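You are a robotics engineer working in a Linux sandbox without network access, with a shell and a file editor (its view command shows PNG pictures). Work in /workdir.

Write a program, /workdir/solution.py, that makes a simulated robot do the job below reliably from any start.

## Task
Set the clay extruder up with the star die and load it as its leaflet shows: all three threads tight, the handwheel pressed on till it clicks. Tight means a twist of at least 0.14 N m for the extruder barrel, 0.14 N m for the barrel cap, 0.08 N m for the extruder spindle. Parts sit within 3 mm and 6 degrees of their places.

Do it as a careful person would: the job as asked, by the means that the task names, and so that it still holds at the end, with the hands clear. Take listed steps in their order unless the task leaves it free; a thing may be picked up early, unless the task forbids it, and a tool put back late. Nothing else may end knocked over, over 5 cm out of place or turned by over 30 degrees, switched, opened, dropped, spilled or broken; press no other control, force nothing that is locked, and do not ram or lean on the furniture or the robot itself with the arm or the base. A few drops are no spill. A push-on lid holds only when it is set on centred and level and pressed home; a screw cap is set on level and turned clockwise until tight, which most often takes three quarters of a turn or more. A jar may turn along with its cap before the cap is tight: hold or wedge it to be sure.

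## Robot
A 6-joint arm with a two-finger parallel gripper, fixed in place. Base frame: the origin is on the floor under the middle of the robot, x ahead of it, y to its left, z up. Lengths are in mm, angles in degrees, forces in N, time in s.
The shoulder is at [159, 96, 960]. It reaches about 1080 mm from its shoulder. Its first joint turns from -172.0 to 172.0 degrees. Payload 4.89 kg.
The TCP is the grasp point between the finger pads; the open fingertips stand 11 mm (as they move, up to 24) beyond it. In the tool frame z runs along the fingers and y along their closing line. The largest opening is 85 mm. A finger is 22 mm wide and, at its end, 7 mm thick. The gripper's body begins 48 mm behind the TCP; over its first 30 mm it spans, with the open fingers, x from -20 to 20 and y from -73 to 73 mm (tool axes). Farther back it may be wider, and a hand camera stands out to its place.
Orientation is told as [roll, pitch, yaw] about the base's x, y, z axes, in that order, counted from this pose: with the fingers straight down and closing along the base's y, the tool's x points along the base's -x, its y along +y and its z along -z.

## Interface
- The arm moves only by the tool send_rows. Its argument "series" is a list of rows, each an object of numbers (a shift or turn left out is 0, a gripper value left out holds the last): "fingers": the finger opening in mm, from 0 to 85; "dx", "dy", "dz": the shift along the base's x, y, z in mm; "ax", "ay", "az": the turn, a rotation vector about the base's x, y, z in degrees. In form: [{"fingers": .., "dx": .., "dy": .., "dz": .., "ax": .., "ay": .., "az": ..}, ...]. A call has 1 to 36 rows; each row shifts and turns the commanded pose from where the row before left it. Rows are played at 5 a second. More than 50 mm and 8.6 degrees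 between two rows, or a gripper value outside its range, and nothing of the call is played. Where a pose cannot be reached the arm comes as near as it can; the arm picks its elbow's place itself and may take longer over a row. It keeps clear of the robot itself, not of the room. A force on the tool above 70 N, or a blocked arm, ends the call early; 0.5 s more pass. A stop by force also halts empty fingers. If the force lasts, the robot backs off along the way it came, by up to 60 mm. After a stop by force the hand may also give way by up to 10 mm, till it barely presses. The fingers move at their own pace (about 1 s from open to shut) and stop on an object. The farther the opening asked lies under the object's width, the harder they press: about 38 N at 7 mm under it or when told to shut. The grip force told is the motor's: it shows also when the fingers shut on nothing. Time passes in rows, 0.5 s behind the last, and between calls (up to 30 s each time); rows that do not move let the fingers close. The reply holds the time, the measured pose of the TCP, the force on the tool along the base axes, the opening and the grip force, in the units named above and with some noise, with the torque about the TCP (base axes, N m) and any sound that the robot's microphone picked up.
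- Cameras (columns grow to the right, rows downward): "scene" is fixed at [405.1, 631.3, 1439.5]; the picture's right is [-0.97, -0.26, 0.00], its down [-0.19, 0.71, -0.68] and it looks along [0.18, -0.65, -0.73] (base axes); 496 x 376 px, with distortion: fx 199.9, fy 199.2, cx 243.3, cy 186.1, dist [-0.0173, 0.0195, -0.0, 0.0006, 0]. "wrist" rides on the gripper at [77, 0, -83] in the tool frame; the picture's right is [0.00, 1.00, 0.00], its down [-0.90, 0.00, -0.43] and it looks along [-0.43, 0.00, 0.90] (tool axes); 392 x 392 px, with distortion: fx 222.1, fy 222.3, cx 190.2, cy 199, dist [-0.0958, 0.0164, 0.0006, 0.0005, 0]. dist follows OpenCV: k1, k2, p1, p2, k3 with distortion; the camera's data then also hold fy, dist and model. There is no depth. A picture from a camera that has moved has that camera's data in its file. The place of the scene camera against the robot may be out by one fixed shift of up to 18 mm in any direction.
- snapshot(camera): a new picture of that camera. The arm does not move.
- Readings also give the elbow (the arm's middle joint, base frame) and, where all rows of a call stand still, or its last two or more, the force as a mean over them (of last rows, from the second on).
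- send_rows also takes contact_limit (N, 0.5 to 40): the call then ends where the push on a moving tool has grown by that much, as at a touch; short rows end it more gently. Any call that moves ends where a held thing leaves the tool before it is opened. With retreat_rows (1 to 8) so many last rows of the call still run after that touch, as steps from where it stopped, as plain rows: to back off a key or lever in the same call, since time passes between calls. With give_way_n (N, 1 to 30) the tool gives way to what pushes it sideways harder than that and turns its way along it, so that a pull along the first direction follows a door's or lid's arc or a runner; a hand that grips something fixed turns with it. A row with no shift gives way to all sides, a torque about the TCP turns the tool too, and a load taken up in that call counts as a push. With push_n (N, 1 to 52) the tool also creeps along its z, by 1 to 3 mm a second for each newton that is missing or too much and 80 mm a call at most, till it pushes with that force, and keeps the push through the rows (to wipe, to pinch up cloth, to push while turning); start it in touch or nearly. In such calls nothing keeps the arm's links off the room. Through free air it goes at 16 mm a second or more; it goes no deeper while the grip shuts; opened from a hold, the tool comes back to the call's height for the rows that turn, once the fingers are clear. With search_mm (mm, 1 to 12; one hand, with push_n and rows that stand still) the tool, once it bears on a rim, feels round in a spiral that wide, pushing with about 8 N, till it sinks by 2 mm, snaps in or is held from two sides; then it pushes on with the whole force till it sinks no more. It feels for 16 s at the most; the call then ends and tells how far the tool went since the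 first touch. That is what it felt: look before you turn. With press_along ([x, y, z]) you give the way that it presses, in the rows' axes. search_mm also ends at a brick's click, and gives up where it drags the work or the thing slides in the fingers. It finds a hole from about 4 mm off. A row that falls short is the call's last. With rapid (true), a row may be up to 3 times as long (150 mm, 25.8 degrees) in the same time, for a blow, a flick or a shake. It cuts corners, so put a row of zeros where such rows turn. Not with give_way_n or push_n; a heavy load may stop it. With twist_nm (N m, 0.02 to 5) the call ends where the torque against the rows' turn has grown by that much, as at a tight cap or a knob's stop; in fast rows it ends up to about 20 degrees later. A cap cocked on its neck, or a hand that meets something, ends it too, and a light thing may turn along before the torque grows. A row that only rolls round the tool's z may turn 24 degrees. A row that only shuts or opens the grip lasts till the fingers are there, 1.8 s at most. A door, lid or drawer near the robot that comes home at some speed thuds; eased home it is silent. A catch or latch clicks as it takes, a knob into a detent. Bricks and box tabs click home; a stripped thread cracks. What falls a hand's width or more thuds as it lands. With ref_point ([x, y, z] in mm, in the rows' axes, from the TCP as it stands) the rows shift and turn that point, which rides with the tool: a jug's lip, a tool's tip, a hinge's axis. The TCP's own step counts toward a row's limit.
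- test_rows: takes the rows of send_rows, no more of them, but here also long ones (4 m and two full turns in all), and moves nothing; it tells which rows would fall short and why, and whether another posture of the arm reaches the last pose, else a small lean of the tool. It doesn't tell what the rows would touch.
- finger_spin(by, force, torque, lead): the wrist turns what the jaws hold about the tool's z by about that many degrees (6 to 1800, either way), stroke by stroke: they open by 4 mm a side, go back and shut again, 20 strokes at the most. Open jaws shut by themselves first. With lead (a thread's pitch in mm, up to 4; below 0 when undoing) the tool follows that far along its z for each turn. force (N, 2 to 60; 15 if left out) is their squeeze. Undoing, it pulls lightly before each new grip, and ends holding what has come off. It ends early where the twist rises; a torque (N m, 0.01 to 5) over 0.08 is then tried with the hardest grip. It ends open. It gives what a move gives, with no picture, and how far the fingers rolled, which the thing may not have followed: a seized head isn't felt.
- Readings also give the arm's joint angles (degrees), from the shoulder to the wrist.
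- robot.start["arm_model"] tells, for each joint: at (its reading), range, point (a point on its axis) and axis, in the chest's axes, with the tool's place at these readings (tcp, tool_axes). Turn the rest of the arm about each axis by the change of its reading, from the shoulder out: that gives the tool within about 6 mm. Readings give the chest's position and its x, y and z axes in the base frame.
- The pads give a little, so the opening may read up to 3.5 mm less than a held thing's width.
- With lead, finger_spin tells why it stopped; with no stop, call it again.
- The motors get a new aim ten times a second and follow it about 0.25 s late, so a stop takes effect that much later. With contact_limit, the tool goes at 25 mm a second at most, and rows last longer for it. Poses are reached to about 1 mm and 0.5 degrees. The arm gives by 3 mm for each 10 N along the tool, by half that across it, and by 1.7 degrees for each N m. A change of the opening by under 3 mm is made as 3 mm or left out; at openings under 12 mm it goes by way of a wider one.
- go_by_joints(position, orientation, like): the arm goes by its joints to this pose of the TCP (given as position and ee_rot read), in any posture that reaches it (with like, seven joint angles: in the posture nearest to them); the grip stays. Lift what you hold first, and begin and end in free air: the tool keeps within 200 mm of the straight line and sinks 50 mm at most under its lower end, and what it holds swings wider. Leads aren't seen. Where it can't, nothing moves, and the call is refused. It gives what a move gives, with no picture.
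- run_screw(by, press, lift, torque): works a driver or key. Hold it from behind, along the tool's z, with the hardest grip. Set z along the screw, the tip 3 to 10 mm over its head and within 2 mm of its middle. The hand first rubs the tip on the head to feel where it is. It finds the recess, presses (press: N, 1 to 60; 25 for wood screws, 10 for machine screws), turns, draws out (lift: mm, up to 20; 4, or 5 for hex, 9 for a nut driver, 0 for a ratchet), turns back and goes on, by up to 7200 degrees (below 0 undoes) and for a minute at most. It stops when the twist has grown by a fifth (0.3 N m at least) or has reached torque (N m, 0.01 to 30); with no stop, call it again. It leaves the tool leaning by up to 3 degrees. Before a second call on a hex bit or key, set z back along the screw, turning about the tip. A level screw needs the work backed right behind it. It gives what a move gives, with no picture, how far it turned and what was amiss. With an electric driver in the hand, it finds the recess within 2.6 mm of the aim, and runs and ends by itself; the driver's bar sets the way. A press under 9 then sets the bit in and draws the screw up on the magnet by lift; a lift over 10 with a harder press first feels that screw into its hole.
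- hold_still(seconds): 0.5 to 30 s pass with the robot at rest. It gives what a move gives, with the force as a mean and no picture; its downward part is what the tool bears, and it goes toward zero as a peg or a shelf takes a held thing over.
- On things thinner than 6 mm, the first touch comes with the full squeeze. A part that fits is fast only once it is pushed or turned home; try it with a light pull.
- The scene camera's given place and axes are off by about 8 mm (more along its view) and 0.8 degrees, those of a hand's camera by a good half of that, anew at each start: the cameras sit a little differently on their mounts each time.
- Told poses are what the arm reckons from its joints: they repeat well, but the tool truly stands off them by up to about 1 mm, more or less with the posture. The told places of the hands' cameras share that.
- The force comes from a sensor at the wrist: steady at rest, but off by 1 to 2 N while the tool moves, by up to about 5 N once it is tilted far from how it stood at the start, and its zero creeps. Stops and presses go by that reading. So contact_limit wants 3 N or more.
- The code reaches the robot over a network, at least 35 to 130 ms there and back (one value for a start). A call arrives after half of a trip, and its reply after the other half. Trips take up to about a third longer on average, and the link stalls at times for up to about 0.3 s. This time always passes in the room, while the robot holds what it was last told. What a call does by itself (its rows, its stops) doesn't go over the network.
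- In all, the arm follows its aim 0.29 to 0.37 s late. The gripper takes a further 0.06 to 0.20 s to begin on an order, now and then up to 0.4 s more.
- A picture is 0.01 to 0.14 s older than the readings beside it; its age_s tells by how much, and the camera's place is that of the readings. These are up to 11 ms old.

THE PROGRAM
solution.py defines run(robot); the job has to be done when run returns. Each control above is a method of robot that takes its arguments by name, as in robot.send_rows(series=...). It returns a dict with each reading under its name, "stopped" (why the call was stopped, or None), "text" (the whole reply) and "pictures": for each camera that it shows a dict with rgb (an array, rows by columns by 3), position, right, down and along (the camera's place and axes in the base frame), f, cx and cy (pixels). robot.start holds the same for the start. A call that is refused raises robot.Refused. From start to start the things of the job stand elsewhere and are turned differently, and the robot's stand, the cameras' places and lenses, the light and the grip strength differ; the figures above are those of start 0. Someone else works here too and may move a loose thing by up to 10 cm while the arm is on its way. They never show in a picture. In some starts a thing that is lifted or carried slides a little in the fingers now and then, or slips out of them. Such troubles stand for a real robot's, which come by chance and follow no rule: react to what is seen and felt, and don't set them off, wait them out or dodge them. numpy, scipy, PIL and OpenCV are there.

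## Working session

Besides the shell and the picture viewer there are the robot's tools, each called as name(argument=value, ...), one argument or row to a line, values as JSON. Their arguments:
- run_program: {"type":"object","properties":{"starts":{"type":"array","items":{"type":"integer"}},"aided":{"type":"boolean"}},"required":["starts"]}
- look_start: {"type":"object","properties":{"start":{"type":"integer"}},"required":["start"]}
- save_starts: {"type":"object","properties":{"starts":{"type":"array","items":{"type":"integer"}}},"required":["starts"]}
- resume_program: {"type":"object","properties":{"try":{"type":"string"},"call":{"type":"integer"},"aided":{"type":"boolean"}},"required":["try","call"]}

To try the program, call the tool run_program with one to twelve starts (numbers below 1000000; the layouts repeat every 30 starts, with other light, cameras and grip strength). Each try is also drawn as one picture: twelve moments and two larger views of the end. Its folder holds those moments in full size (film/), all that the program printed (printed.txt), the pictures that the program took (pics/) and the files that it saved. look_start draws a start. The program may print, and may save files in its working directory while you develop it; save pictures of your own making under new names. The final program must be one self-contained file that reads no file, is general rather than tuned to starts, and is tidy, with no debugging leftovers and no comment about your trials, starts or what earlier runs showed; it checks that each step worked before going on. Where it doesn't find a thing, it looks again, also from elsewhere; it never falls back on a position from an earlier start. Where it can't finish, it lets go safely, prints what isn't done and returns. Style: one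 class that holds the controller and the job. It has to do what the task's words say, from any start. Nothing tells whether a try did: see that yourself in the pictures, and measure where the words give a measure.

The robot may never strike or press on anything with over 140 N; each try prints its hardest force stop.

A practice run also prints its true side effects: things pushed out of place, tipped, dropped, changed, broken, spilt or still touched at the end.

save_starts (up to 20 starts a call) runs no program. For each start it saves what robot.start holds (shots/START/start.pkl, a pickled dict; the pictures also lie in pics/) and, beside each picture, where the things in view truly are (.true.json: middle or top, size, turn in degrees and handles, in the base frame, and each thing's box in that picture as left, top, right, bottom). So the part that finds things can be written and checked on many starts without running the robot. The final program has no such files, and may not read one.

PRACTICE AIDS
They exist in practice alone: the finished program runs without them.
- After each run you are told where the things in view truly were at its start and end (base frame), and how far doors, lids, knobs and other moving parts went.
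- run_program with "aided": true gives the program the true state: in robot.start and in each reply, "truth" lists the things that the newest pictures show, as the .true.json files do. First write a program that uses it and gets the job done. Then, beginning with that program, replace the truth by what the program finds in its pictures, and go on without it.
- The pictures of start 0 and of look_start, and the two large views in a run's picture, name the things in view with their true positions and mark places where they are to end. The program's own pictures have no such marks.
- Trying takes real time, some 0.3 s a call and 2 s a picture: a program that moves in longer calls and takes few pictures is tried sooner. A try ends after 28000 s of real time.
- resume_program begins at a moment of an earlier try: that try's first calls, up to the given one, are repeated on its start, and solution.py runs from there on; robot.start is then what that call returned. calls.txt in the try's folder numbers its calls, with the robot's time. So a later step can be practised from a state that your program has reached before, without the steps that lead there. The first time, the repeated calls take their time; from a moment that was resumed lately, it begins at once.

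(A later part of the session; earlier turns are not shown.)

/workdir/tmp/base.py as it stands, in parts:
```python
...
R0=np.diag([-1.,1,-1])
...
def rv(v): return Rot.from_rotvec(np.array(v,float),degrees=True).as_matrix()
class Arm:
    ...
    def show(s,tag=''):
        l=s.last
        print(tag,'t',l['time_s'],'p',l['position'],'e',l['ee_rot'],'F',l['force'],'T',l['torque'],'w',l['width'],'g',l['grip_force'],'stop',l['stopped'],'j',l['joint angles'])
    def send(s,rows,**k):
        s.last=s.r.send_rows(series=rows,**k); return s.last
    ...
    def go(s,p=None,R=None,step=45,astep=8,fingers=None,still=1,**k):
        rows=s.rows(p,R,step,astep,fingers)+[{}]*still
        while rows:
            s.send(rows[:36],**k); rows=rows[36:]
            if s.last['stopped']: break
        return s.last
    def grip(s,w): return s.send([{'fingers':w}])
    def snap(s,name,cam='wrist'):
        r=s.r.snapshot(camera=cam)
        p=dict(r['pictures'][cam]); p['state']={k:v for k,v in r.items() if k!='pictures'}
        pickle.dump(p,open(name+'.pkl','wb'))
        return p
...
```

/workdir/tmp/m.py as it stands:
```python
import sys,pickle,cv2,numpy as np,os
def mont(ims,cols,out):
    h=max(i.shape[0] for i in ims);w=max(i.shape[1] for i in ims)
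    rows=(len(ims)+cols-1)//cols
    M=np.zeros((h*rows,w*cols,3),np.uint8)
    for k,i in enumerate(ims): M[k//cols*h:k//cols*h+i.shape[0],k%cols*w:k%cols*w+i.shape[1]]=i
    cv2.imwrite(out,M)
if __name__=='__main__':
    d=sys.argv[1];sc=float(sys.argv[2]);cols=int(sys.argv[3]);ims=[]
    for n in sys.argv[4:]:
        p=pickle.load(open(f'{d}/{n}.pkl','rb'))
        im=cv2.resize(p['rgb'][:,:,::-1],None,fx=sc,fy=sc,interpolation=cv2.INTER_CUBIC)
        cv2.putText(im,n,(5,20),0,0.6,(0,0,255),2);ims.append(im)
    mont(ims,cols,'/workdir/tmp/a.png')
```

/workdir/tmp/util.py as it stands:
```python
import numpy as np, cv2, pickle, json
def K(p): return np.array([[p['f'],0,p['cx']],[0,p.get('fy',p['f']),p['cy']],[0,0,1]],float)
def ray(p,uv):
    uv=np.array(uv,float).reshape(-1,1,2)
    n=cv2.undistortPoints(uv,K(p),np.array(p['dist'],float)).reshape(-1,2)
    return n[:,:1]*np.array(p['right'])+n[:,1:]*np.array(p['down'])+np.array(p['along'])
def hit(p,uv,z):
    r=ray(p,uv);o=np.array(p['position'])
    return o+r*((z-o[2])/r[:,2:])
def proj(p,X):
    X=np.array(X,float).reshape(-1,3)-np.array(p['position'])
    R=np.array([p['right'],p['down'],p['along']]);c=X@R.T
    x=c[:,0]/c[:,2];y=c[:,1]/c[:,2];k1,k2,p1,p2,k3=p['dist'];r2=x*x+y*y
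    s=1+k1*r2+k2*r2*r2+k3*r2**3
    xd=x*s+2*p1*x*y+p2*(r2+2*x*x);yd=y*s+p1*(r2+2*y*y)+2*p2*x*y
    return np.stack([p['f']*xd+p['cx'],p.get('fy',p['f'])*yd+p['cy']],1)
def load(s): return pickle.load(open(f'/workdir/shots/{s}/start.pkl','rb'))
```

View /workdir/tmp/b.png

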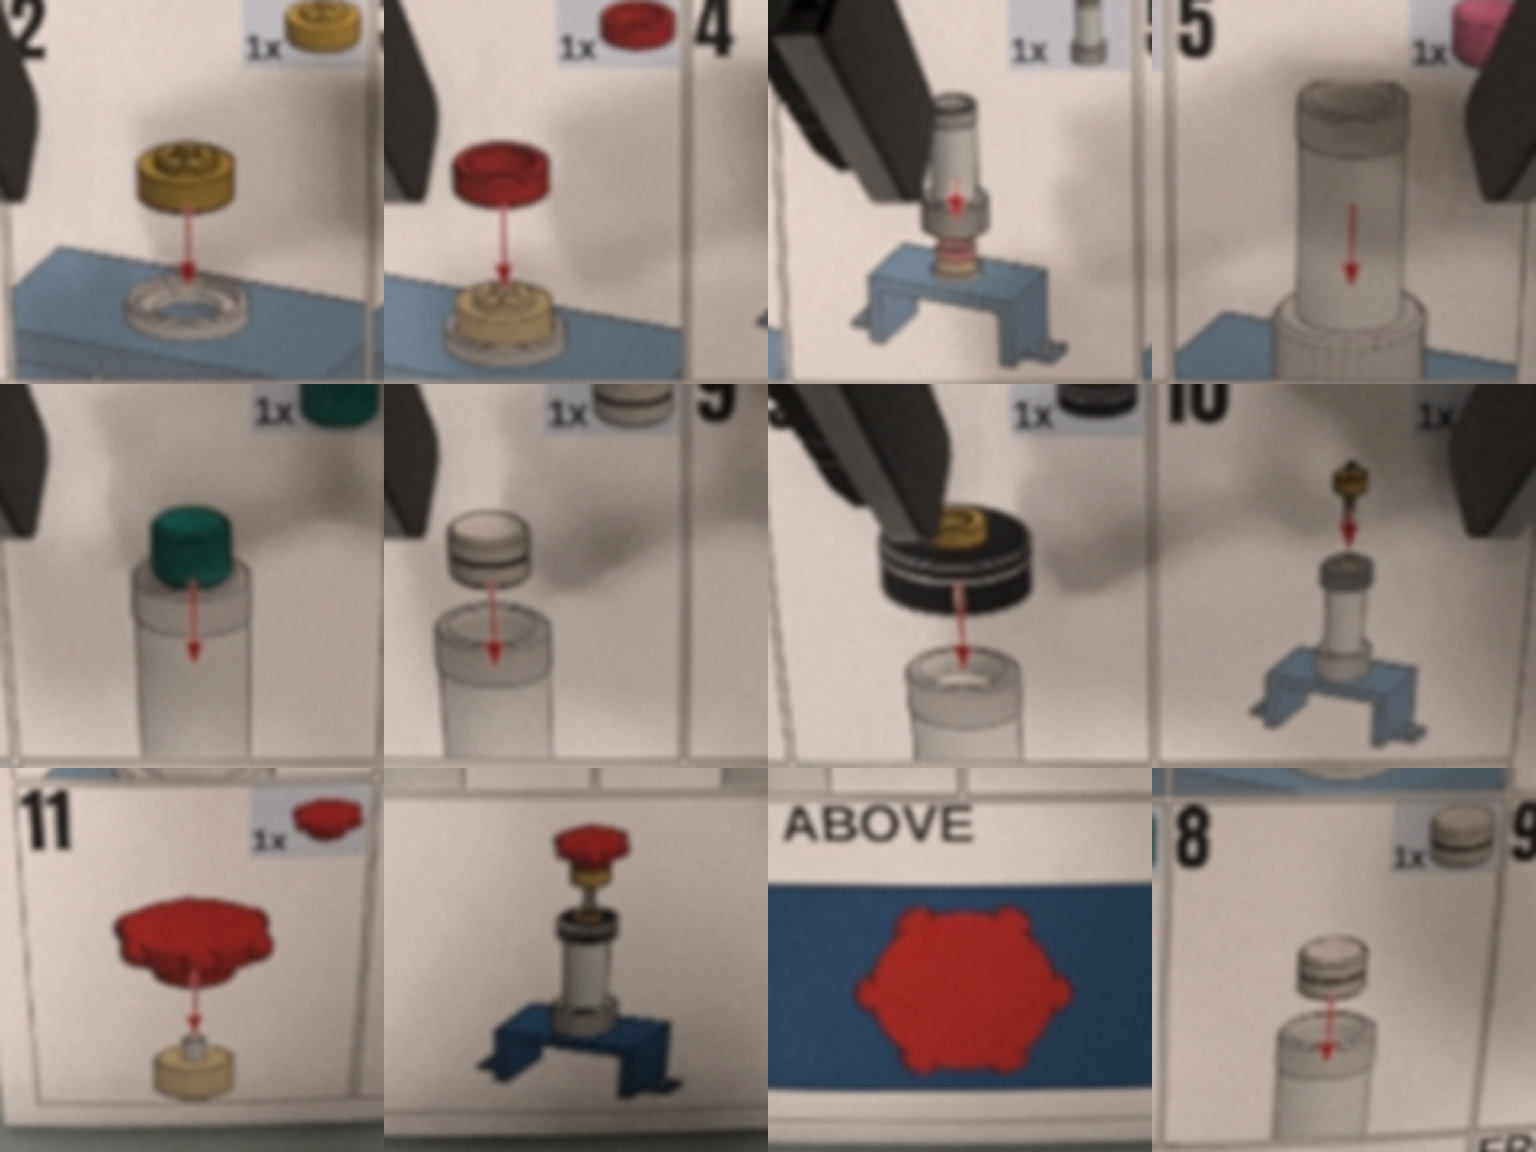

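View /workdir/tmp/a.png

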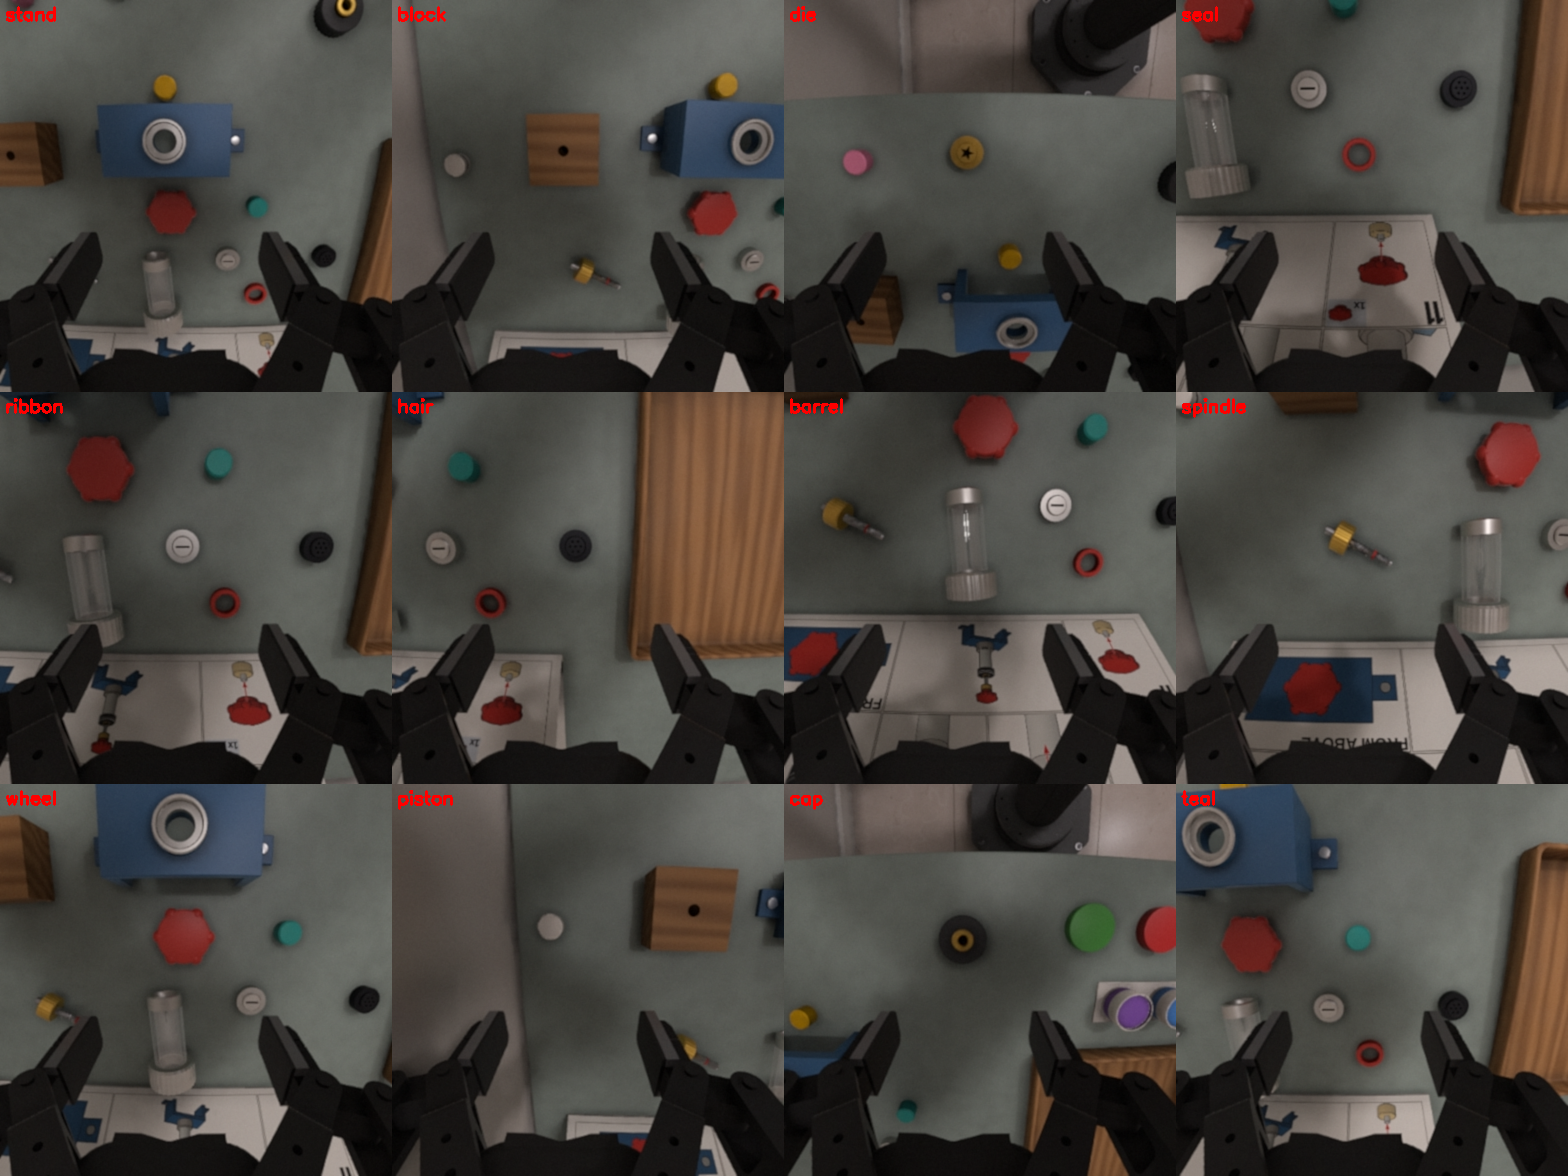

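View /workdir/runs/004_start4/film.png

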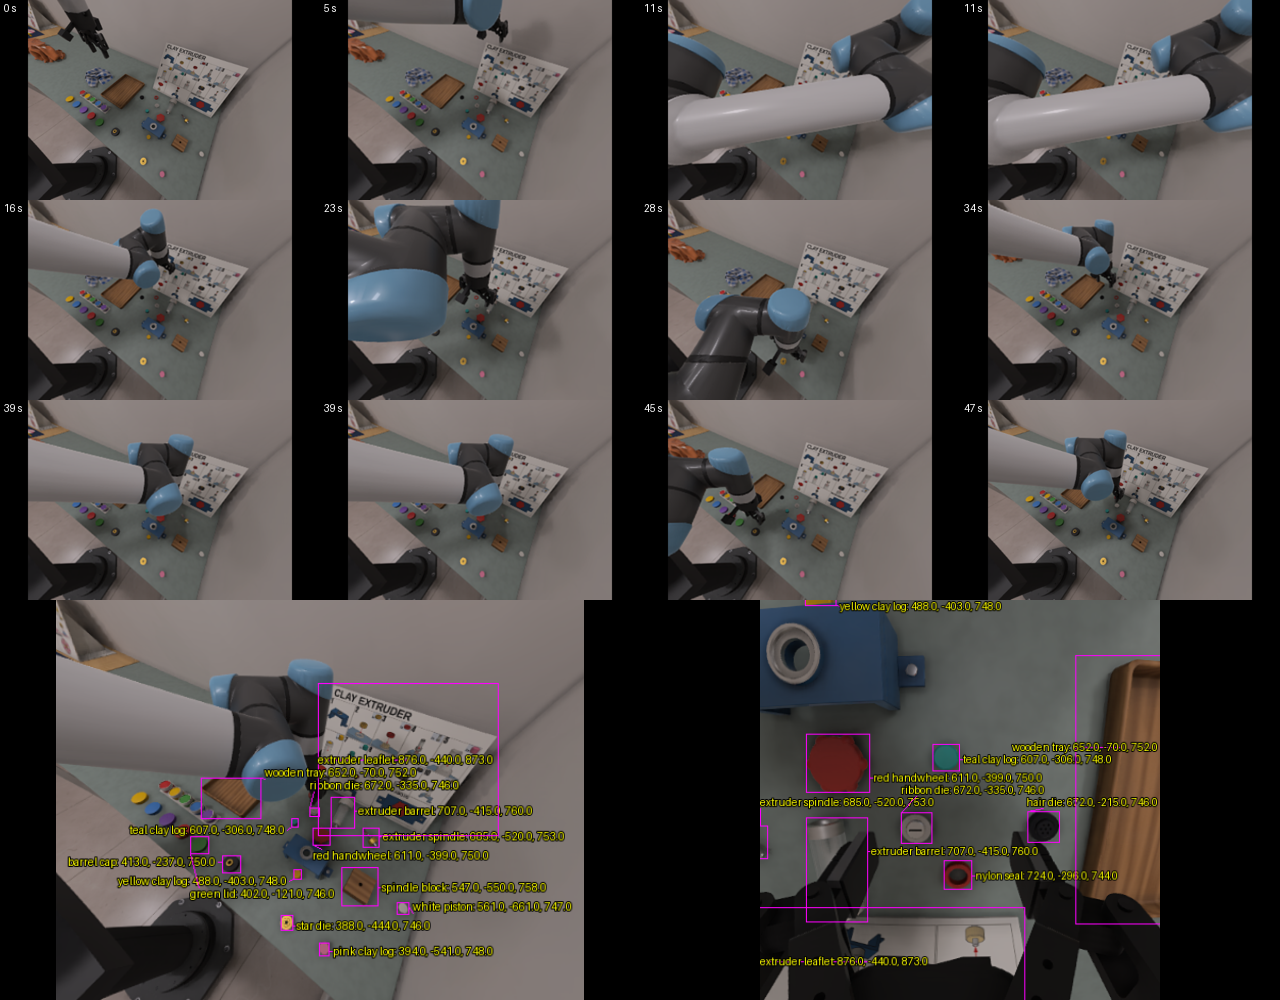

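```bash
cd /workdir/tmp; ls ../runs/004_start4/film; python3 -c "
import pickle,glob
S={}
for f in glob.glob('../runs/004_start4/*.pkl'):
    p=pickle.load(open(f,'rb'))
    for t in p['state']['truth']:
        S[t['name']]=t
for t in S.values(): print(t)
print(p['state']['text'])
"
```

```text
00_0s.png
01_5s.png
02_11s.png
03_11s.png
04_16s.png
05_23s.png
06_28s.png
07_34s.png
08_39s.png
09_39s.png
10_45s.png
11_47s.png
{'name': 'star die', 'centre': [388.0, -444.0, 746.0], 'size': [28.0, 28.0, 13.0], 'yaw': 89.0, 'tilt': 0, 'foot_top_z': [740.0, 753.0]}
{'name': 'nylon seal', 'centre': [724.0, -296.0, 744.0], 'size': [28.0, 28.0, 9.0], 'yaw': 117.0, 'tilt': 0, 'foot_top_z': [740.0, 749.0]}
{'name': 'pink clay log', 'centre': [394.0, -541.0, 748.0], 'size': [21.0, 21.0, 16.0], 'yaw': 65.0, 'tilt': 0, 'foot_top_z': [740.0, 756.0]}
{'name': 'yellow clay log', 'centre': [488.0, -403.0, 748.0], 'size': [21.0, 21.0, 16.0], 'yaw': 104.0, 'tilt': 0, 'foot_top_z': [740.0, 756.0]}
{'name': 'teal clay log', 'centre': [607.0, -306.0, 748.0], 'size': [21.0, 21.0, 16.0], 'yaw': -116.0, 'tilt': 0, 'foot_top_z': [740.0, 756.0]}
{'name': 'white piston', 'centre': [561.0, -661.0, 747.0], 'size': [22.0, 22.0, 14.0], 'yaw': -40.0, 'tilt': 0, 'foot_top_z': [740.0, 754.0]}
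{'name': 'extruder barrel', 'centre': [707.0, -415.0, 760.0], 'size': [46.0, 46.0, 90.0], 'yaw': -175.0, 'tilt': 96, 'foot_top_z': [733.0, 788.0]}
{'name': 'barrel cap', 'centre': [413.0, -237.0, 750.0], 'size': [42.0, 42.0, 20.0], 'yaw': -124.0, 'tilt': 0, 'foot_top_z': [740.0, 760.0]}
{'name': 'extruder spindle', 'centre': [685.0, -520.0, 753.0], 'size': [26.0, 26.0, 63.0], 'yaw': 62.0, 'tilt': 90, 'foot_top_z': [740.0, 766.0]}
{'name': 'red handwheel', 'centre': [611.0, -399.0, 750.0], 'size': [54.0, 48.0, 21.0], 'yaw': 89.0, 'tilt': 0, 'foot_top_z': [740.0, 761.0]}
{'name': 'spindle block', 'centre': [547.0, -550.0, 758.0], 'size': [60.0, 60.0, 37.0], 'yaw': -90.0, 'tilt': 0, 'foot_top_z': [740.0, 777.0]}
{'name': 'ribbon die', 'centre': [672.0, -335.0, 746.0], 'size': [28.0, 28.0, 13.0], 'yaw': -90.0, 'tilt': 0, 'foot_top_z': [740.0, 753.0]}
{'name': 'green lid', 'centre': [402.0, -121.0, 746.0], 'size': [43.0, 43.0, 12.0], 'yaw': -90.0, 'tilt': 0, 'foot_top_z': [740.0, 752.0]}
{'name': 'hair die', 'centre': [672.0, -215.0, 746.0], 'size': [28.0, 28.0, 13.0], 'yaw': -90.0, 'tilt': 0, 'foot_top_z': [740.0, 753.0]}
{'name': 'red lid', 'centre': [402.0, -48.0, 746.0], 'size': [43.0, 43.0, 12.0], 'yaw': -90.0, 'tilt': 0, 'foot_top_z': [740.0, 752.0]}
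{'name': 'extruder leaflet', 'centre': [876.0, -440.0, 873.0], 'size': [420.0, 193.0, 265.0], 'yaw': -90.0, 'tilt': 0, 'foot_top_z': [740.0, 1005.0]}
{'name': 'wooden tray', 'centre': [652.0, -70.0, 752.0], 'size': [190.0, 245.0, 25.0], 'yaw': -90.0, 'tilt': 0, 'foot_top_z': [740.0, 765.0]}
{'name': 'clay tub strip', 'centre': [477.0, 25.0, 755.0], 'size': [256.0, 44.0, 30.0], 'yaw': -90.0, 'tilt': 0, 'foot_top_z': [740.0, 770.0]}
taken
```

```bash
cd /workdir/tmp; cat > lay.py <<'E'
from util import *
from scipy.spatial.transform import Rotation as Rot
import itertools
FIX={'spindle block':(150,0),'hair die':(-185,125),'ribbon die':(-65,125),'green lid':(-279,-145),'red lid':(-352,-145),'wooden tray':(-330,105)}
def truth(s):
    t=json.load(open(f'/workdir/shots/{s}/pics/000_scene.true.json'))['things']+json.load(open(f'/workdir/shots/{s}/pics/000_wrist.true.json'))['things']
    return {x['name']:x for x in t}
def rz(a):
    c,s=np.cos(np.radians(a)),np.sin(np.radians(a));return np.array([[c,-s],[s,c]])
def ortho(p,z,x0=-100,x1=1200,y0=-900,y1=900,r=3):
    X,Y=np.meshgrid(np.arange(x0,x1,r),np.arange(y0,y1,r))
    P=np.stack([X.ravel(),Y.ravel(),np.full(X.size,z)],1)
    uv=proj(p,P).astype(np.float32)
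    uv[(P-p['position'])@p['along']<100]=-1
    return cv2.remap(p['rgb'],uv[:,0].reshape(X.shape),uv[:,1].reshape(X.shape),cv2.INTER_LINEAR),X,Y
def frame(s):
    D=truth(s)
    for k in FIX:
        if k in D:
            a=D[k]['yaw'];return np.array(D[k]['centre'][:2])-rz(a)@FIX[k],a
    return None
if __name__=='__main__':
    for s in range(30):
        f=frame(s)
        if f is not None: print(s,f[0].round(),f[1],(rz(-f[1])@(f[0]-[60,0])).round())
        else:
            p=load(s)['pictures']['scene'];im,X,Y=ortho(p,800);im=im.astype(float)
            m=((im[...,2]>1.5*im[...,0])&(im[...,2]>im[...,1]*1.25)&(im[...,2]>40)).astype(np.uint8)
            n,l,st,c=cv2.connectedComponentsWithStats(m)
            print(s,'?',[(int(X[0,0]+3*c[i,0]),int(Y[0,0]+3*c[i,1]),int(st[i,4]*9)) for i in range(1,n) if st[i,4]*9>4000])
E
python3 lay.py; python3 -c "
from util import *
for s in (0,4,9,12): print(load(s)['arm_model'])"
```

```text
0 ? [(677, 165, 5985)]
1 [847.  68.] -45.0 [508. 605.]
2 ? [(689, 5, 5562)]
3 ? [(756, -11, 5931)]
4 [ 547. -400.] -90.0 [400. 487.]
5 [705. 140.] -45.0 [358. 555.]
6 [634. 140.] -45.0 [307. 505.]
7 [740. 104.] -45.0 [407. 554.]
8 [811. 104.] -45.0 [457. 605.]
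9 [811. 104.] -45.0 [457. 605.]
10 [705. 139.] -45.0 [358. 554.]
11 [400. 597.] 0.0 [340. 597.]
12 [400. 497.] 0.0 [340. 497.]
13 [669. 104.] -45.0 [358. 504.]
14 [500. 497.] 0.0 [440. 497.]
15 ? [(621, 147, 5661)]
16 [669.  33.] -45.0 [408. 454.]
17 [740.  33.] -45.0 [457. 504.]
18 [400. 497.] 0.0 [340. 497.]
19 [ 547. -500.] -90.0 [500. 487.]
20 [811. 175.] -45.0 [408. 655.]
21 ? []
22 [650. 397.] 0.0 [590. 397.]
23 ? []
24 [811. 104.] -45.0 [457. 605.]
25 ? [(661, 110, 4374)]
26 [776.  68.] -45.0 [458. 554.]
27 [740.  33.] -45.0 [457. 504.]
28 [634.  68.] -45.0 [357. 454.]
29 [669.  33.] -45.0 [408. 454.]
{'at': [-45.77, 7.25, 0.0, 92.61, 99.9, 90.01, -45.77], 'range': [[-170.0, 170.0], [-95.0, 112.0], [0.0, 0.0], [2.0, 164.0], [-66.0, 273.0], [-170.0, 170.0], [-175.0, 175.0]], 'point': [[60.0, 0.0, 0.0], [158.9, 96.3, 0.0], [158.9, 96.3, 0.0], [102.5, -33.6, 421.6], [371.8, -310.3, 354.5], [462.8, -221.7, 354.5], [532.6, -293.4, 254.5]], 'axis': [[0.0, 0.0, 1.0], [0.7165, 0.6975, 0.0], [0.0, 0.0, 0.0], [0.7165, 0.6975, 0.0], [-0.7165, -0.6975, 0.0], [-0.6975, 0.7165, -0.0007], [0.0003, -0.0006, -1.0]], 'slides': [False, False, False, False, False, False, False], 'tcp': [532.7, -293.5, 112.5], 'tool_axes': [[-1.0, 0.0, -0.0003], [0.0, 1.0, -0.0006], [0.0003, -0.0006, -1.0]]}
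{'at': [-15.94, 12.06, 0.0, 95.4, 107.48, 90.01, -15.91], 'range': [[-170.0, 170.0], [-95.0, 112.0], [0.0, 0.0], [2.0, 164.0], [-66.0, 273.0], [-170.0, 170.0], [-175.0, 175.0]], 'point': [[60.0, 0.0, 0.0], [97.9, 132.7, 0.0], [97.9, 132.7, 0.0], [147.3, -17.7, 415.6], [506.9, -120.4, 298.0], [541.7, 1.7, 298.0], [637.9, -25.8, 198.0]], 'axis': [[0.0, 0.0, 1.0], [0.2747, 0.9615, 0.0], [0.0, 0.0, 0.0], [0.2747, 0.9615, 0.0], [-0.2747, -0.9615, 0.0], [-0.9615, 0.2747, -0.0003], [0.0002, -0.0003, -1.0]], 'slides': [False, False, False, False, False, False, False], 'tcp': [637.9, -25.8, 55.9], 'tool_axes': [[-1.0, 0.0006, -0.0002], [0.0006, 1.0, -0.0003], [0.0002, -0.0003, -1.0]]}
{'at': [13.14, -0.62, 0.0, 111.73, 111.04, 89.98, 13.25], 'range': [[-170.0, 170.0], [-95.0, 112.0], [0.0, 0.0], [2.0, 164.0], [-66.0, 273.0], [-170.0, 170.0], [-175.0, 175.0]], 'point': [[60.0, 0.0, 0.0], [28.6, 134.4, 0.0], [28.6, 134.4, 0.0], [54.0, 5.8, 425.0], [410.1, 88.9, 283.8], [381.2, 212.6, 283.8], [478.4, 235.3, 183.6]], 'axis': [[0.0, 0.0, 1.0], [-0.2274, 0.9738, 0.0], [0.0, 0.0, 0.0], [-0.2274, 0.9738, 0.0], [0.2274, -0.9738, 0.0], [-0.9738, -0.2274, 0.0014], [-0.0014, 0.0, -1.0]], 'slides': [False, False, False, False, False, False, False], 'tcp': [478.2, 235.3, 41.6], 'tool_axes': [[-1.0, 0.0018, 0.0014], [0.0018, 1.0, 0.0], [-0.0014, 0.0, -1.0]]}
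{'at': [24.1, 10.34, 0.0, 91.19, 101.5, 89.96, 24.09], 'range': [[-170.0, 170.0], [-95.0, 112.0], [0.0, 0.0], [2.0, 164.0], [-66.0, 273.0], [-170.0, 170.0], [-175.0, 175.0]], 'point': [[60.0, 0.0, 0.0], [3.7, 126.0, 0.0], [3.7, 126.0, 0.0], [126.8, 37.5, 418.1], [477.4, 194.4, 339.8], [425.5, 310.3, 339.8], [516.7, 351.2, 239.8]], 'axis': [[0.0, 0.0, 1.0], [-0.4083, 0.9128, 0.0], [0.0, 0.0, 0.0], [-0.4083, 0.9128, 0.0], [0.4083, -0.9128, 0.0], [-0.9128, -0.4083, 0.0003], [-0.0006, 0.0005, -1.0]], 'slides': [False, False, False, False, False, False, False], 'tcp': [516.7, 351.3, 97.7], 'tool_axes': [[-1.0, -0.0001, 0.0006], [-0.0001, 1.0, 0.0005], [-0.0006, 0.0005, -1.0]]}
```

```bash
cd /workdir/tmp; cat > lay2.py <<'E'
from lay import *
names=['star die','nylon seal','pink clay log','yellow clay log','teal clay log','white piston','extruder barrel','barrel cap','extruder spindle','red handwheel']
col=[(0,160,200),(0,0,160),(180,100,255),(0,220,255),(150,150,0),(200,200,200),(255,0,0),(0,0,0),(0,128,0),(0,0,255)]
im=np.full((900,1400,3),255,np.uint8)
def px(u,v): return (int(700+2*u),int(500-2*v))
for a,b in [((-57,-32),(57,32)),((120,-30),(180,30)),((-170,233),(250,240))]: cv2.rectangle(im,px(*a),px(*b),(100,100,100),2)
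for u in (-185,-65): cv2.circle(im,px(u,125),28,(100,100,100),2)
for s in range(30):
    f=frame(s)
    if f is None: continue
    D=truth(s);o=''
    for n,c in zip(names,col):
        if n in D:
            q=rz(-f[1])@(np.array(D[n]['centre'][:2])-f[0]); cv2.circle(im,px(*q),7,c,-1)
            if n in('extruder barrel','extruder spindle'):
                a=D[n]['yaw']-f[1];o+=f' {n[9:]} {q.round()} {a}';d=rz(a)@[40,0]
                cv2.arrowedLine(im,px(*(q-d)),px(*(q+d)),c,1)
    print(s,o)
cv2.imwrite('a.png',im)
E
python3 lay2.py
```

```text
1  barrel [248.  68.] -24.0 spindle [151. 124.] 87.0
4  barrel [ 15. 160.] -85.0 spindle [120. 138.] 152.0
5  barrel [ 190. -112.] 208.0 spindle [14. 60.] -128.0
6  barrel [57. 88.] 29.0 spindle [-127.  -50.] 137.0
7  barrel [175. 152.] -61.0 spindle [229. -21.] 146.0
8  barrel [-163.  -98.] -47.0 spindle [-48. -72.] 41.0
9  barrel [48. 65.] 42.0 spindle [194. 119.] 100.0
10  barrel [-139.   13.] -130.0 spindle [151.  95.] 93.0
11  barrel [-65.  47.] -20.0 spindle [-171.  -48.] 103.0
12  barrel [46. 40.] -12.0 spindle [ 60. -78.] -31.0
13  barrel [31. 80.] 54.0 spindle [ 129. -105.] 37.0
14  barrel [-142.  182.] -36.0 spindle [37. 55.] 10.0
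16  barrel [ 30. -52.] 137.0 spindle [192. 153.] -87.0
17  barrel [234.   6.] 9.0 spindle [189.  97.] 148.0
18  barrel [-4. 49.] 116.0 spindle [-116.  -88.] 83.0
19  barrel [-190. -114.] -15.0 spindle [ 227. -136.] 118.0
20  barrel [ 25. -91.] 192.0 spindle [-119.  -74.] -36.0
22  barrel [42. 43.] -20.0 spindle [ 74. 172.] 73.0
24  barrel [ -5. -86.] 13.0 spindle [ 99. -14.] -104.0
26  barrel [113.  86.] -5.0 spindle [ -90. -149.] 23.0
27  barrel [240.  66.] 114.0 spindle [ 114. -168.] -21.0
28  barrel [  38. -175.] 30.0 spindle [ 89. -33.] 172.0
29  barrel [  26. -106.] 216.0 spindle [236. -52.] 49.0
```

View /workdir/tmp/a.png

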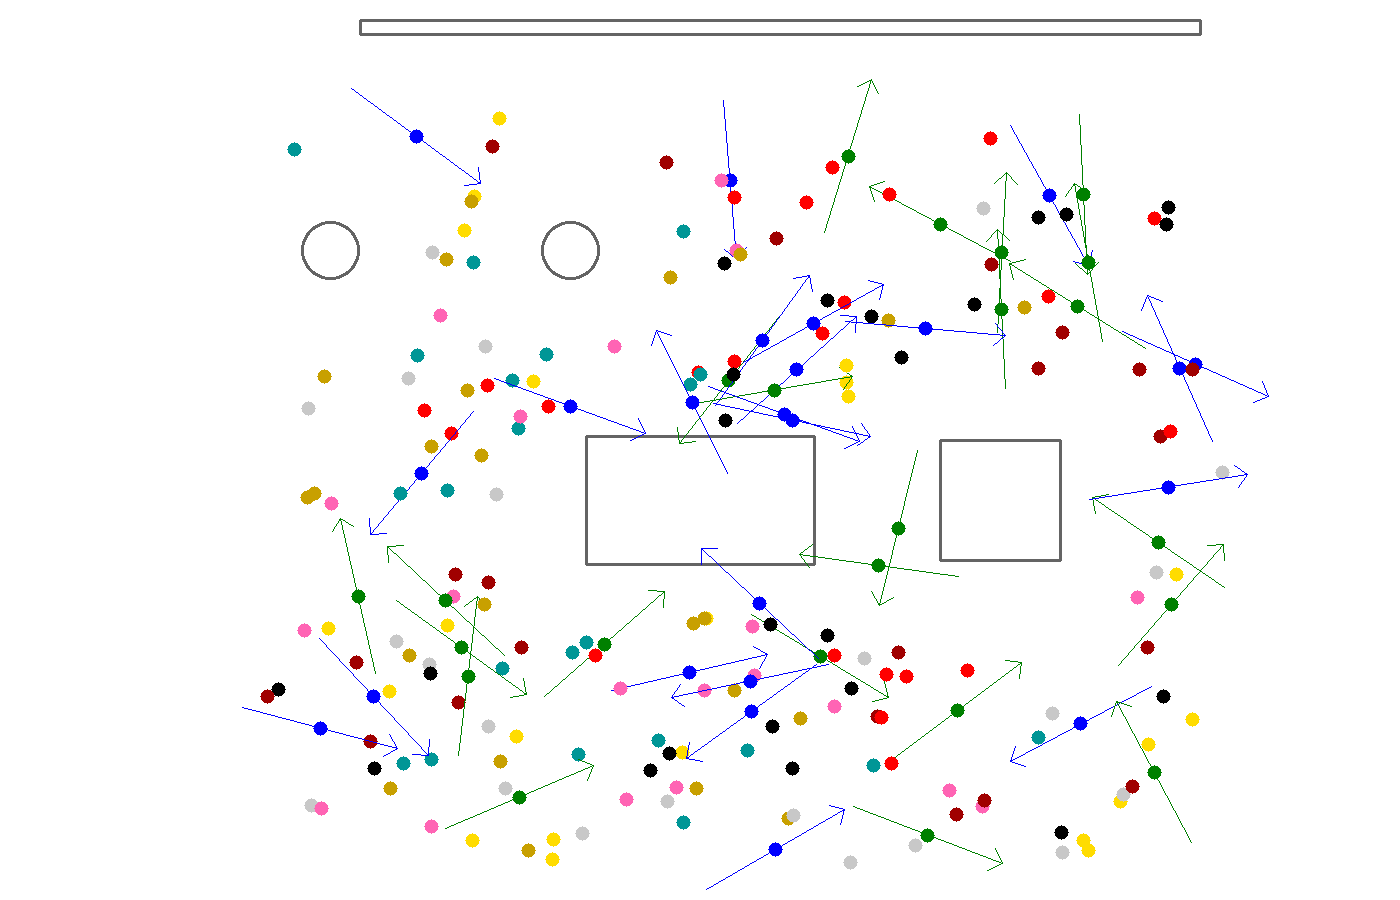

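```bash
cd /workdir/tmp; cat > o.py <<'E'
import sys
from util import *
from m import mont
def orth(p,c,half,z,r):
    X,Y=np.meshgrid(np.arange(-half,half,r)+c[0],c[1]-np.arange(-half,half,r))
    P=np.stack([X.ravel(),Y.ravel(),np.full(X.size,z)],1)
    uv=proj(p,P).astype(np.float32)
    return cv2.remap(np.ascontiguousarray(p['rgb'][:,:,::-1]),uv[:,0].reshape(X.shape),uv[:,1].reshape(X.shape),cv2.INTER_CUBIC)
def L(run,n): return pickle.load(open(f'/workdir/runs/{run}/{n}.pkl','rb'))
def crop(p,X,w=40,sc=5,gain=1.5):
    x,y=proj(p,X)[0]
    im=cv2.getRectSubPix(np.ascontiguousarray(p['rgb'][:,:,::-1]),(2*w,2*w),(float(round(x))-.5,float(round(y))-.5))
    return cv2.resize(np.clip(im*gain,0,255).astype(np.uint8),None,fx=sc,fy=sc,interpolation=cv2.INTER_CUBIC)
if __name__=='__main__':
    r='004_start4'
    mont([crop(L(r,'wheel'),[532,-400,800]),crop(L(r,'die'),[388,-444,750]),crop(L(r,'seal'),[724,-296,745]),crop(L(r,'cap'),[413,-237,755]),
    crop(L(r,'barrel'),[690,-415,760]),crop(L(r,'barrel'),[730,-413,760]),crop(L(r,'spindle'),[685,-520,750]),crop(L(r,'barrel'),[685,-520,750])],4,'a.png')
    p=L(r,'piston');print(hit(p,[(121,100),(128,200),(118,20)],740))
    p=L(r,'die');print(hit(p,[(20,95),(200,93),(380,99)],740))
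    p=L(r,'barrel');print(hit(p,[(20,224),(200,222),(355,222)],740))
    def tri(obs):
        A=np.zeros((3,3));b=np.zeros(3)
        for n,uv in obs:
            p=L(r,n);d=ray(p,[uv])[0];d/=np.linalg.norm(d);M=np.eye(3)-np.outer(d,d);A+=M;b+=M@p['position']
        return np.linalg.solve(A,b).round(1)
    print('seat',tri([('stand',(164.5,141.5)),('block',(361,142)),('wheel',(180,40)),('teal',(32,52)),('die',(234,333))]))
    print('corner',tri([('stand',(98,177)),('block',(288,178)),('wheel',(101,94))]))
    print('corner',tri([('stand',(230,177)),('wheel',(263,93)),('teal',(107,98))]))
    print('corner',tri([('stand',(98,105)),('block',(294,101)),('die',(171,301))]))
    print('bolt',tri([('stand',(235,140)),('wheel',(267,65)),('teal',(149,69))]))
    print('bolt',tri([('block',(259,138)),('die',(163,296)),('piston',(380,118))]))
    print('hole',tri([('block',(171,151)),('stand',(10,155)),('piston',(302,126))]))
E
python3 o.py
```

```text
[[ 518.57275101 -702.09154267  740.        ]
 [ 611.96411904 -701.37466055  740.        ]
 [ 452.74933055 -701.816306    740.        ]]
[[ 329.81785243 -598.04246154  740.        ]
 [ 332.72207578 -435.79412685  740.        ]
 [ 331.43653496 -272.10380233  740.        ]]
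[[ 779.80699131 -606.70513519  740.        ]
 [ 775.32339741 -404.80380563  740.        ]
 [ 776.11484705 -230.76805519  740.        ]]
seat [ 532.1 -406.2  795.7]
corner [ 562.4 -462.4  793.2]
corner [ 563.3 -354.7  803. ]
corner [ 502.6 -460.7  788.8]
bolt [ 532.4 -338.7  750.9]
bolt [ 530.7 -473.2  747.8]
hole [ 542.  -556.4  778.3]
```

View /workdir/tmp/a.png

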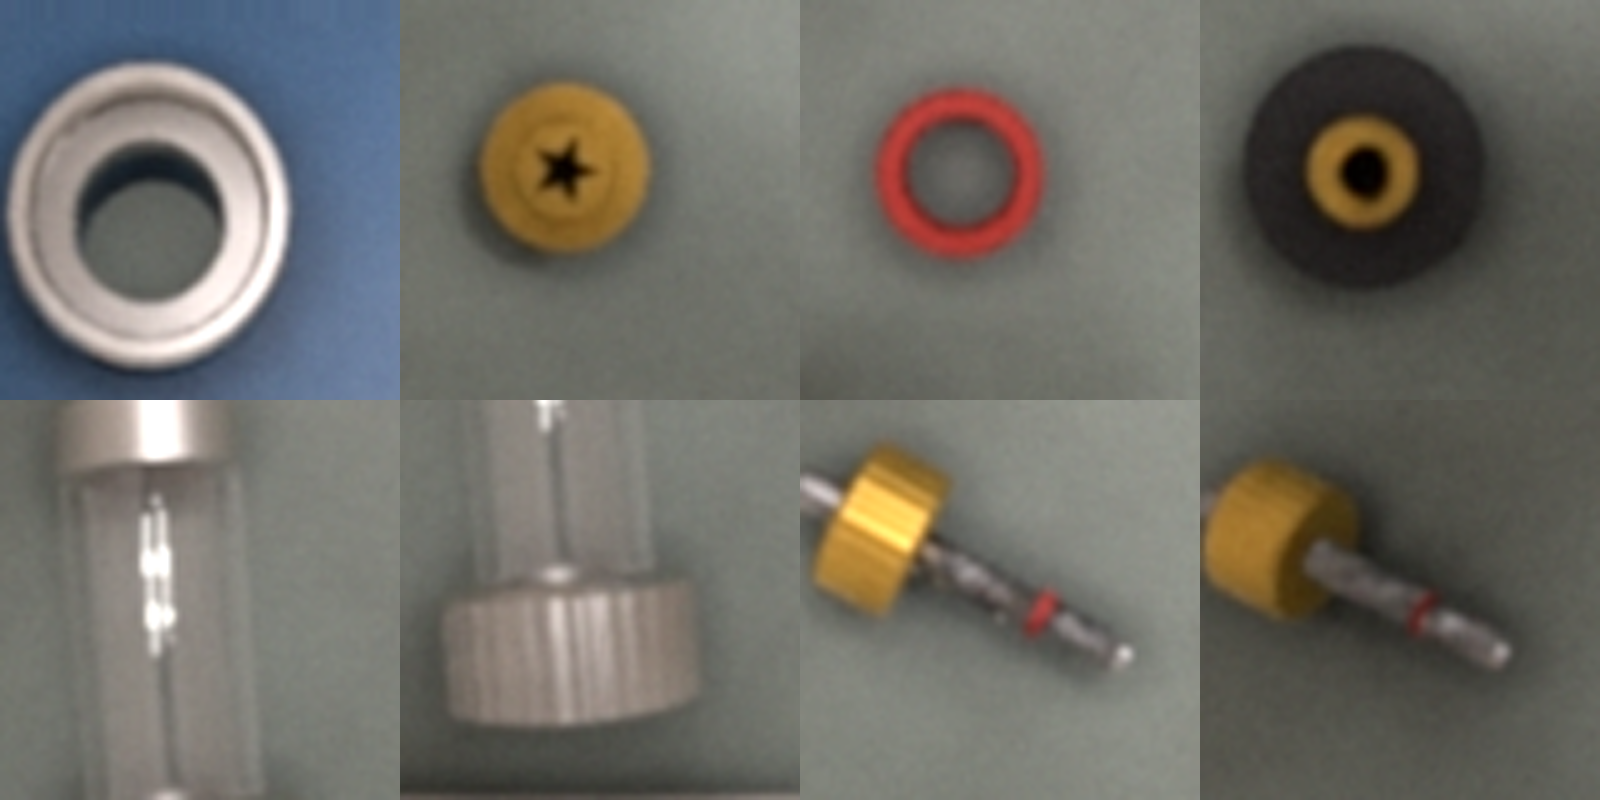

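```bash
cd /workdir; cat tmp/base.py > solution.py; cat >> solution.py <<'E'
def run(robot):
    a=Arm(robot)
    c=robot.start['pictures']['scene']
    a.go([300,435,1150],rv([0,0,-14])@R0,still=0); a.show('go')
    for i in range(3):
        a.last=robot.hold_still(seconds=0.5); a.show('still')
    for w in (85,50,28,0):
        a.grip(w); a.show('w'); a.snap(f'g{w}','scene'); a.snap(f'w{w}')
    a.go(None,rv([0,0,76])@R0,fingers=85,still=3); a.show(); a.snap('s85','scene')
    a.grip(28); a.snap('s28','scene')
    for d in (0.2,0.2,0.2,0.5,-0.5,-0.2,-0.2,1,-1):
        a.send([{'dx':d}]); a.show(f'dx {d}')
    for d in (0.2,0.2,-0.2,-0.2):
        a.send([{'ax':d}]); a.show(f'ax {d}')
    a.go([420,400,1100],rv([0,0,-14])@R0); a.snap('far','scene')
    def fetch(name,xy,z,w,yaw):
        R=rv([0,0,yaw])@R0
        a.go([*xy,950],R,fingers=w+16,still=2); a.go([*xy,z+30],R,still=2); a.go([*xy,z],R,step=10,still=2); a.show(name+' down')
        a.grip(w-7); a.show(name+' grip'); a.snap(name+'_grip')
        a.go([*xy,950],R,step=30); a.show('up')
        a.go([400,350,1200],rv([0,0,-14])@R0)
        P=np.array(c['position'])+np.array(c['along'])*85
        a.go(P+[0,0,30],rv([0,0,-14])@R0,still=2); a.show('side'); a.snap(name+'_side','scene')
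        a.go(P+[20,-5,0],rv([0,0,-14])@rv([0,75,0])@R0,still=2); a.show('under'); a.snap(name+'_under','scene')
        a.go([400,350,1200],rv([0,0,-14])@R0)
        a.go([*xy,950],R,still=2); a.go([*xy,z+10],R,still=2); a.go([*xy,z],R,step=5,still=2); a.grip(w+16); a.go([*xy,950],R)
    fetch('die',[608,126],768,28,0)
    fetch('seal',[857,-36],766.5,28,0)
    fetch('cap',[785,58],770,42,0)
    fetch('wheel',[644,-128],770,48,[t for t in robot.start['truth'] if 'wheel' in t['name']][0]['yaw']%60)
    fetch('piston',[512,90],768,22,0)
    fetch('log',[643,190],768,21,0)
E
```

```text
(no output)
```

run_program(
  starts=[16],
  aided=true,
)

```text
start 16: the program ran to its end; ended at 236 s after 137 calls; force stops 0; side effects: none; picture: runs/005_start16/film.png
truly, at the start (base frame, mm): star die middle [608.0, 126.0, 746.0], turned -131.0 degrees; nylon seal middle [857.0, -36.0, 744.0], turned 166.0 degrees; pink clay log middle [643.0, 190.0, 748.0], turned 173.0 degrees; yellow clay log middle [697.0, 220.0, 748.0], turned -77.0 degrees; teal clay log middle [707.0, 77.0, 748.0], turned 169.0 degrees; white piston middle [512.0, 90.0, 747.0], turned -5.0 degrees; extruder barrel middle [654.0, -25.0, 760.0], turned 92.0 degrees; barrel cap middle [785.0, 58.0, 750.0], turned 7.0 degrees; extruder spindle middle [913.0, 5.0, 753.0], turned -132.0 degrees; red handwheel middle [644.0, -128.0, 750.0], turned -38.0 degrees; wooden tray middle [511.0, 341.0, 752.0], turned -45.0 degrees; clay tub strip middle [320.0, 284.0, 755.0], turned -45.0 degrees; tea towel middle [303.0, 518.0, 756.0], its own corners [[280.0, 549.0, 741.0], [281.0, 415.0, 757.0], [349.0, 429.0, 741.0], [292.0, 625.0, 742.0]], 29% lying open; hair die middle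 [627.0, 252.0, 746.0], turned -45.0 degrees; purple lid middle [267.0, 231.0, 746.0], turned -45.0 degrees; red lid middle [318.0, 180.0, 746.0], turned -45.0 degrees
truly, at the end (base frame, mm): star die middle [608.0, 136.0, 746.0], turned -129.0 degrees; nylon seal middle [857.0, -37.0, 744.0], turned 168.0 degrees; pink clay log middle [643.0, 190.0, 748.0], turned 171.0 degrees; yellow clay log middle [697.0, 220.0, 748.0], turned -77.0 degrees; teal clay log middle [707.0, 77.0, 748.0], turned 169.0 degrees; white piston middle [512.0, 89.0, 747.0], turned -9.0 degrees; extruder barrel middle [654.0, -25.0, 760.0], turned 92.0 degrees; barrel cap middle [785.0, 57.0, 750.0], turned 17.0 degrees; extruder spindle middle [913.0, 5.0, 753.0], turned -132.0 degrees; red handwheel middle [644.0, -128.0, 750.0], turned -38.0 degrees; hair die middle [627.0, 252.0, 746.0], turned -45.0 degrees; ribbon die middle [712.0, 168.0, 746.0], turned -45.0 degrees; wooden tray middle [511.0, 341.0, 752.0], turned -45.0 degrees; extruder leaflet middle [930.0, 237.0, 873.0], turned -45.0 degrees; green lid middle [370.0, 128.0, 746.0], turned -45.0 degrees; spindle block middle [776.0, -73.0, 758.0], turned -45.0 degrees
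 [0.2, 0.0, 22.0] F [-0.6, 0.6, 0.1] T [-0.08, -0.08, 0.0] w 64.4 g 0.0 stop None j [-25.4, 33.4, 0.0, 107.2, 140.4, 89.9, -47.4]
wheel grip t 145.0 p [643.5, -128.7, 769.4] e [0.2, 0.0, 22.0] F [-0.6, 0.3, -0.1] T [-0.04, -0.09, 0.0] w 47.9 g 22.5 stop None j [-25.4, 33.4, 0.0, 107.2, 140.4, 89.9, -47.4]
up t 147.5 p [643.8, -127.5, 950.2] e [-0.3, 0.2, 22.0] F [-1.0, 0.3, -0.7] T [-0.05, -0.15, -0.01] w 47.9 g 22.4 stop None j [-25.1, 17.9, 0.0, 98.2, 116.2, 90.4, -47.1]
side t 153.9 p [155.7, 473.5, 1296.9] e [0.1, 0.1, -13.8] F [-0.8, -0.2, -0.1] T [0.03, -0.1, 0.02] w 47.9 g 22.2 stop None j [62.4, 0.4, 0.0, 66.5, 66.9, 89.9, 76.2]
under t 157.2 p [176.1, 469.9, 1268.8] e [-1.3, 74.6, -15.1] F [1.1, -0.9, 0.8] T [0.0, -0.08, -0.21] w 47.9 g 22.1 stop None j [36.0, 12.6, 0.0, 70.0, 15.7, 42.6, 17.7]
piston down t 177.2 p [512.2, 90.6, 767.6] e [-0.1, 0.1, 0.3] F [-0.6, -0.1, -1.0] T [0.01, -0.08, 0.0] w 38.5 g 0.1 stop None j [-5.5, 21.6, 0.0, 130.2, 151.7, 90.1, -5.8]
piston grip t 179.5 p [512.2, 90.6, 767.7] e [-0.1, 0.1, 0.3] F [-0.8, 0.0, -0.8] T [0.0, -0.08, -0.01] w 22.0 g 22.5 stop None j [-5.5, 21.6, 0.0, 130.2, 151.7, 90.1, -5.8]
up t 182.0 p [512.2, 89.5, 950.1] e [-0.1, 0.1, 0.3] F [-0.7, 0.1, -0.3] T [-0.02, -0.09, 0.0] w 22.0 g 22.6 stop None j [-5.6, 0.0, 0.0, 119.4, 119.4, 90.1, -5.9]
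side t 187.4 p [155.0, 473.5, 1296.8] e [0.0, -0.2, -14.2] F [-0.8, 0.1, 0.0] T [0.01, -0.12, -0.01] w 21.7 g 22.9 stop None j [62.6, 0.4, 0.0, 66.5, 66.9, 90.2, 76.9]
under t 190.7 p [175.5, 469.7, 1267.9] e [1.0, 75.1, -13.2] F [1.5, -1.5, 0.7] T [0.04, -0.05, -0.27] w 21.7 g 23.0 stop None j [35.8, 12.4, 0.0, 70.7, 15.6, 42.2, 16.8]
log down t 209.8 p [642.8, 189.6, 767.8] e [-0.3, -0.2, -0.3] F [0.0, 0.5, -0.2] T [-0.06, 0.01, 0.0] w 37.4 g 0.1 stop None j [5.5, 35.0, 0.0, 104.7, 139.8, 90.4, 5.8]
log grip t 212.0 p [642.8, 189.6, 767.9] e [-0.3, -0.2, -0.3] F [-0.1, 0.7, 0.1] T [-0.1, 0.0, 0.0] w 21.3 g 29.4 stop None j [5.5, 35.0, 0.0, 104.7, 139.8, 90.4, 5.8]
up t 214.5 p [642.5, 190.1, 950.4] e [-0.2, 0.1, 0.2] F [-0.9, 0.4, -1.1] T [-0.04, -0.12, -0.01] w 21.3 g 29.2 stop None j [5.5, 19.8, 0.0, 95.5, 115.2, 90.2, 5.3]
side t 219.9 p [155.5, 474.3, 1297.5] e [0.2, 0.0, -14.0] F [0.1, 0.2, 0.2] T [-0.02, 0.0, -0.01] w 21.3 g 29.2 stop None j [62.5, 0.5, 0.0, 66.3, 67.0, 89.9, 76.5]
under t 223.2 p [175.6, 469.2, 1267.1] e [0.7, 75.1, -13.3] F [1.1, -1.6, 1.4] T [0.02, -0.16, -0.3] w 21.3 g 29.1 stop None j [35.8, 12.5, 0.0, 70.6, 15.5, 42.4, 16.8]
```

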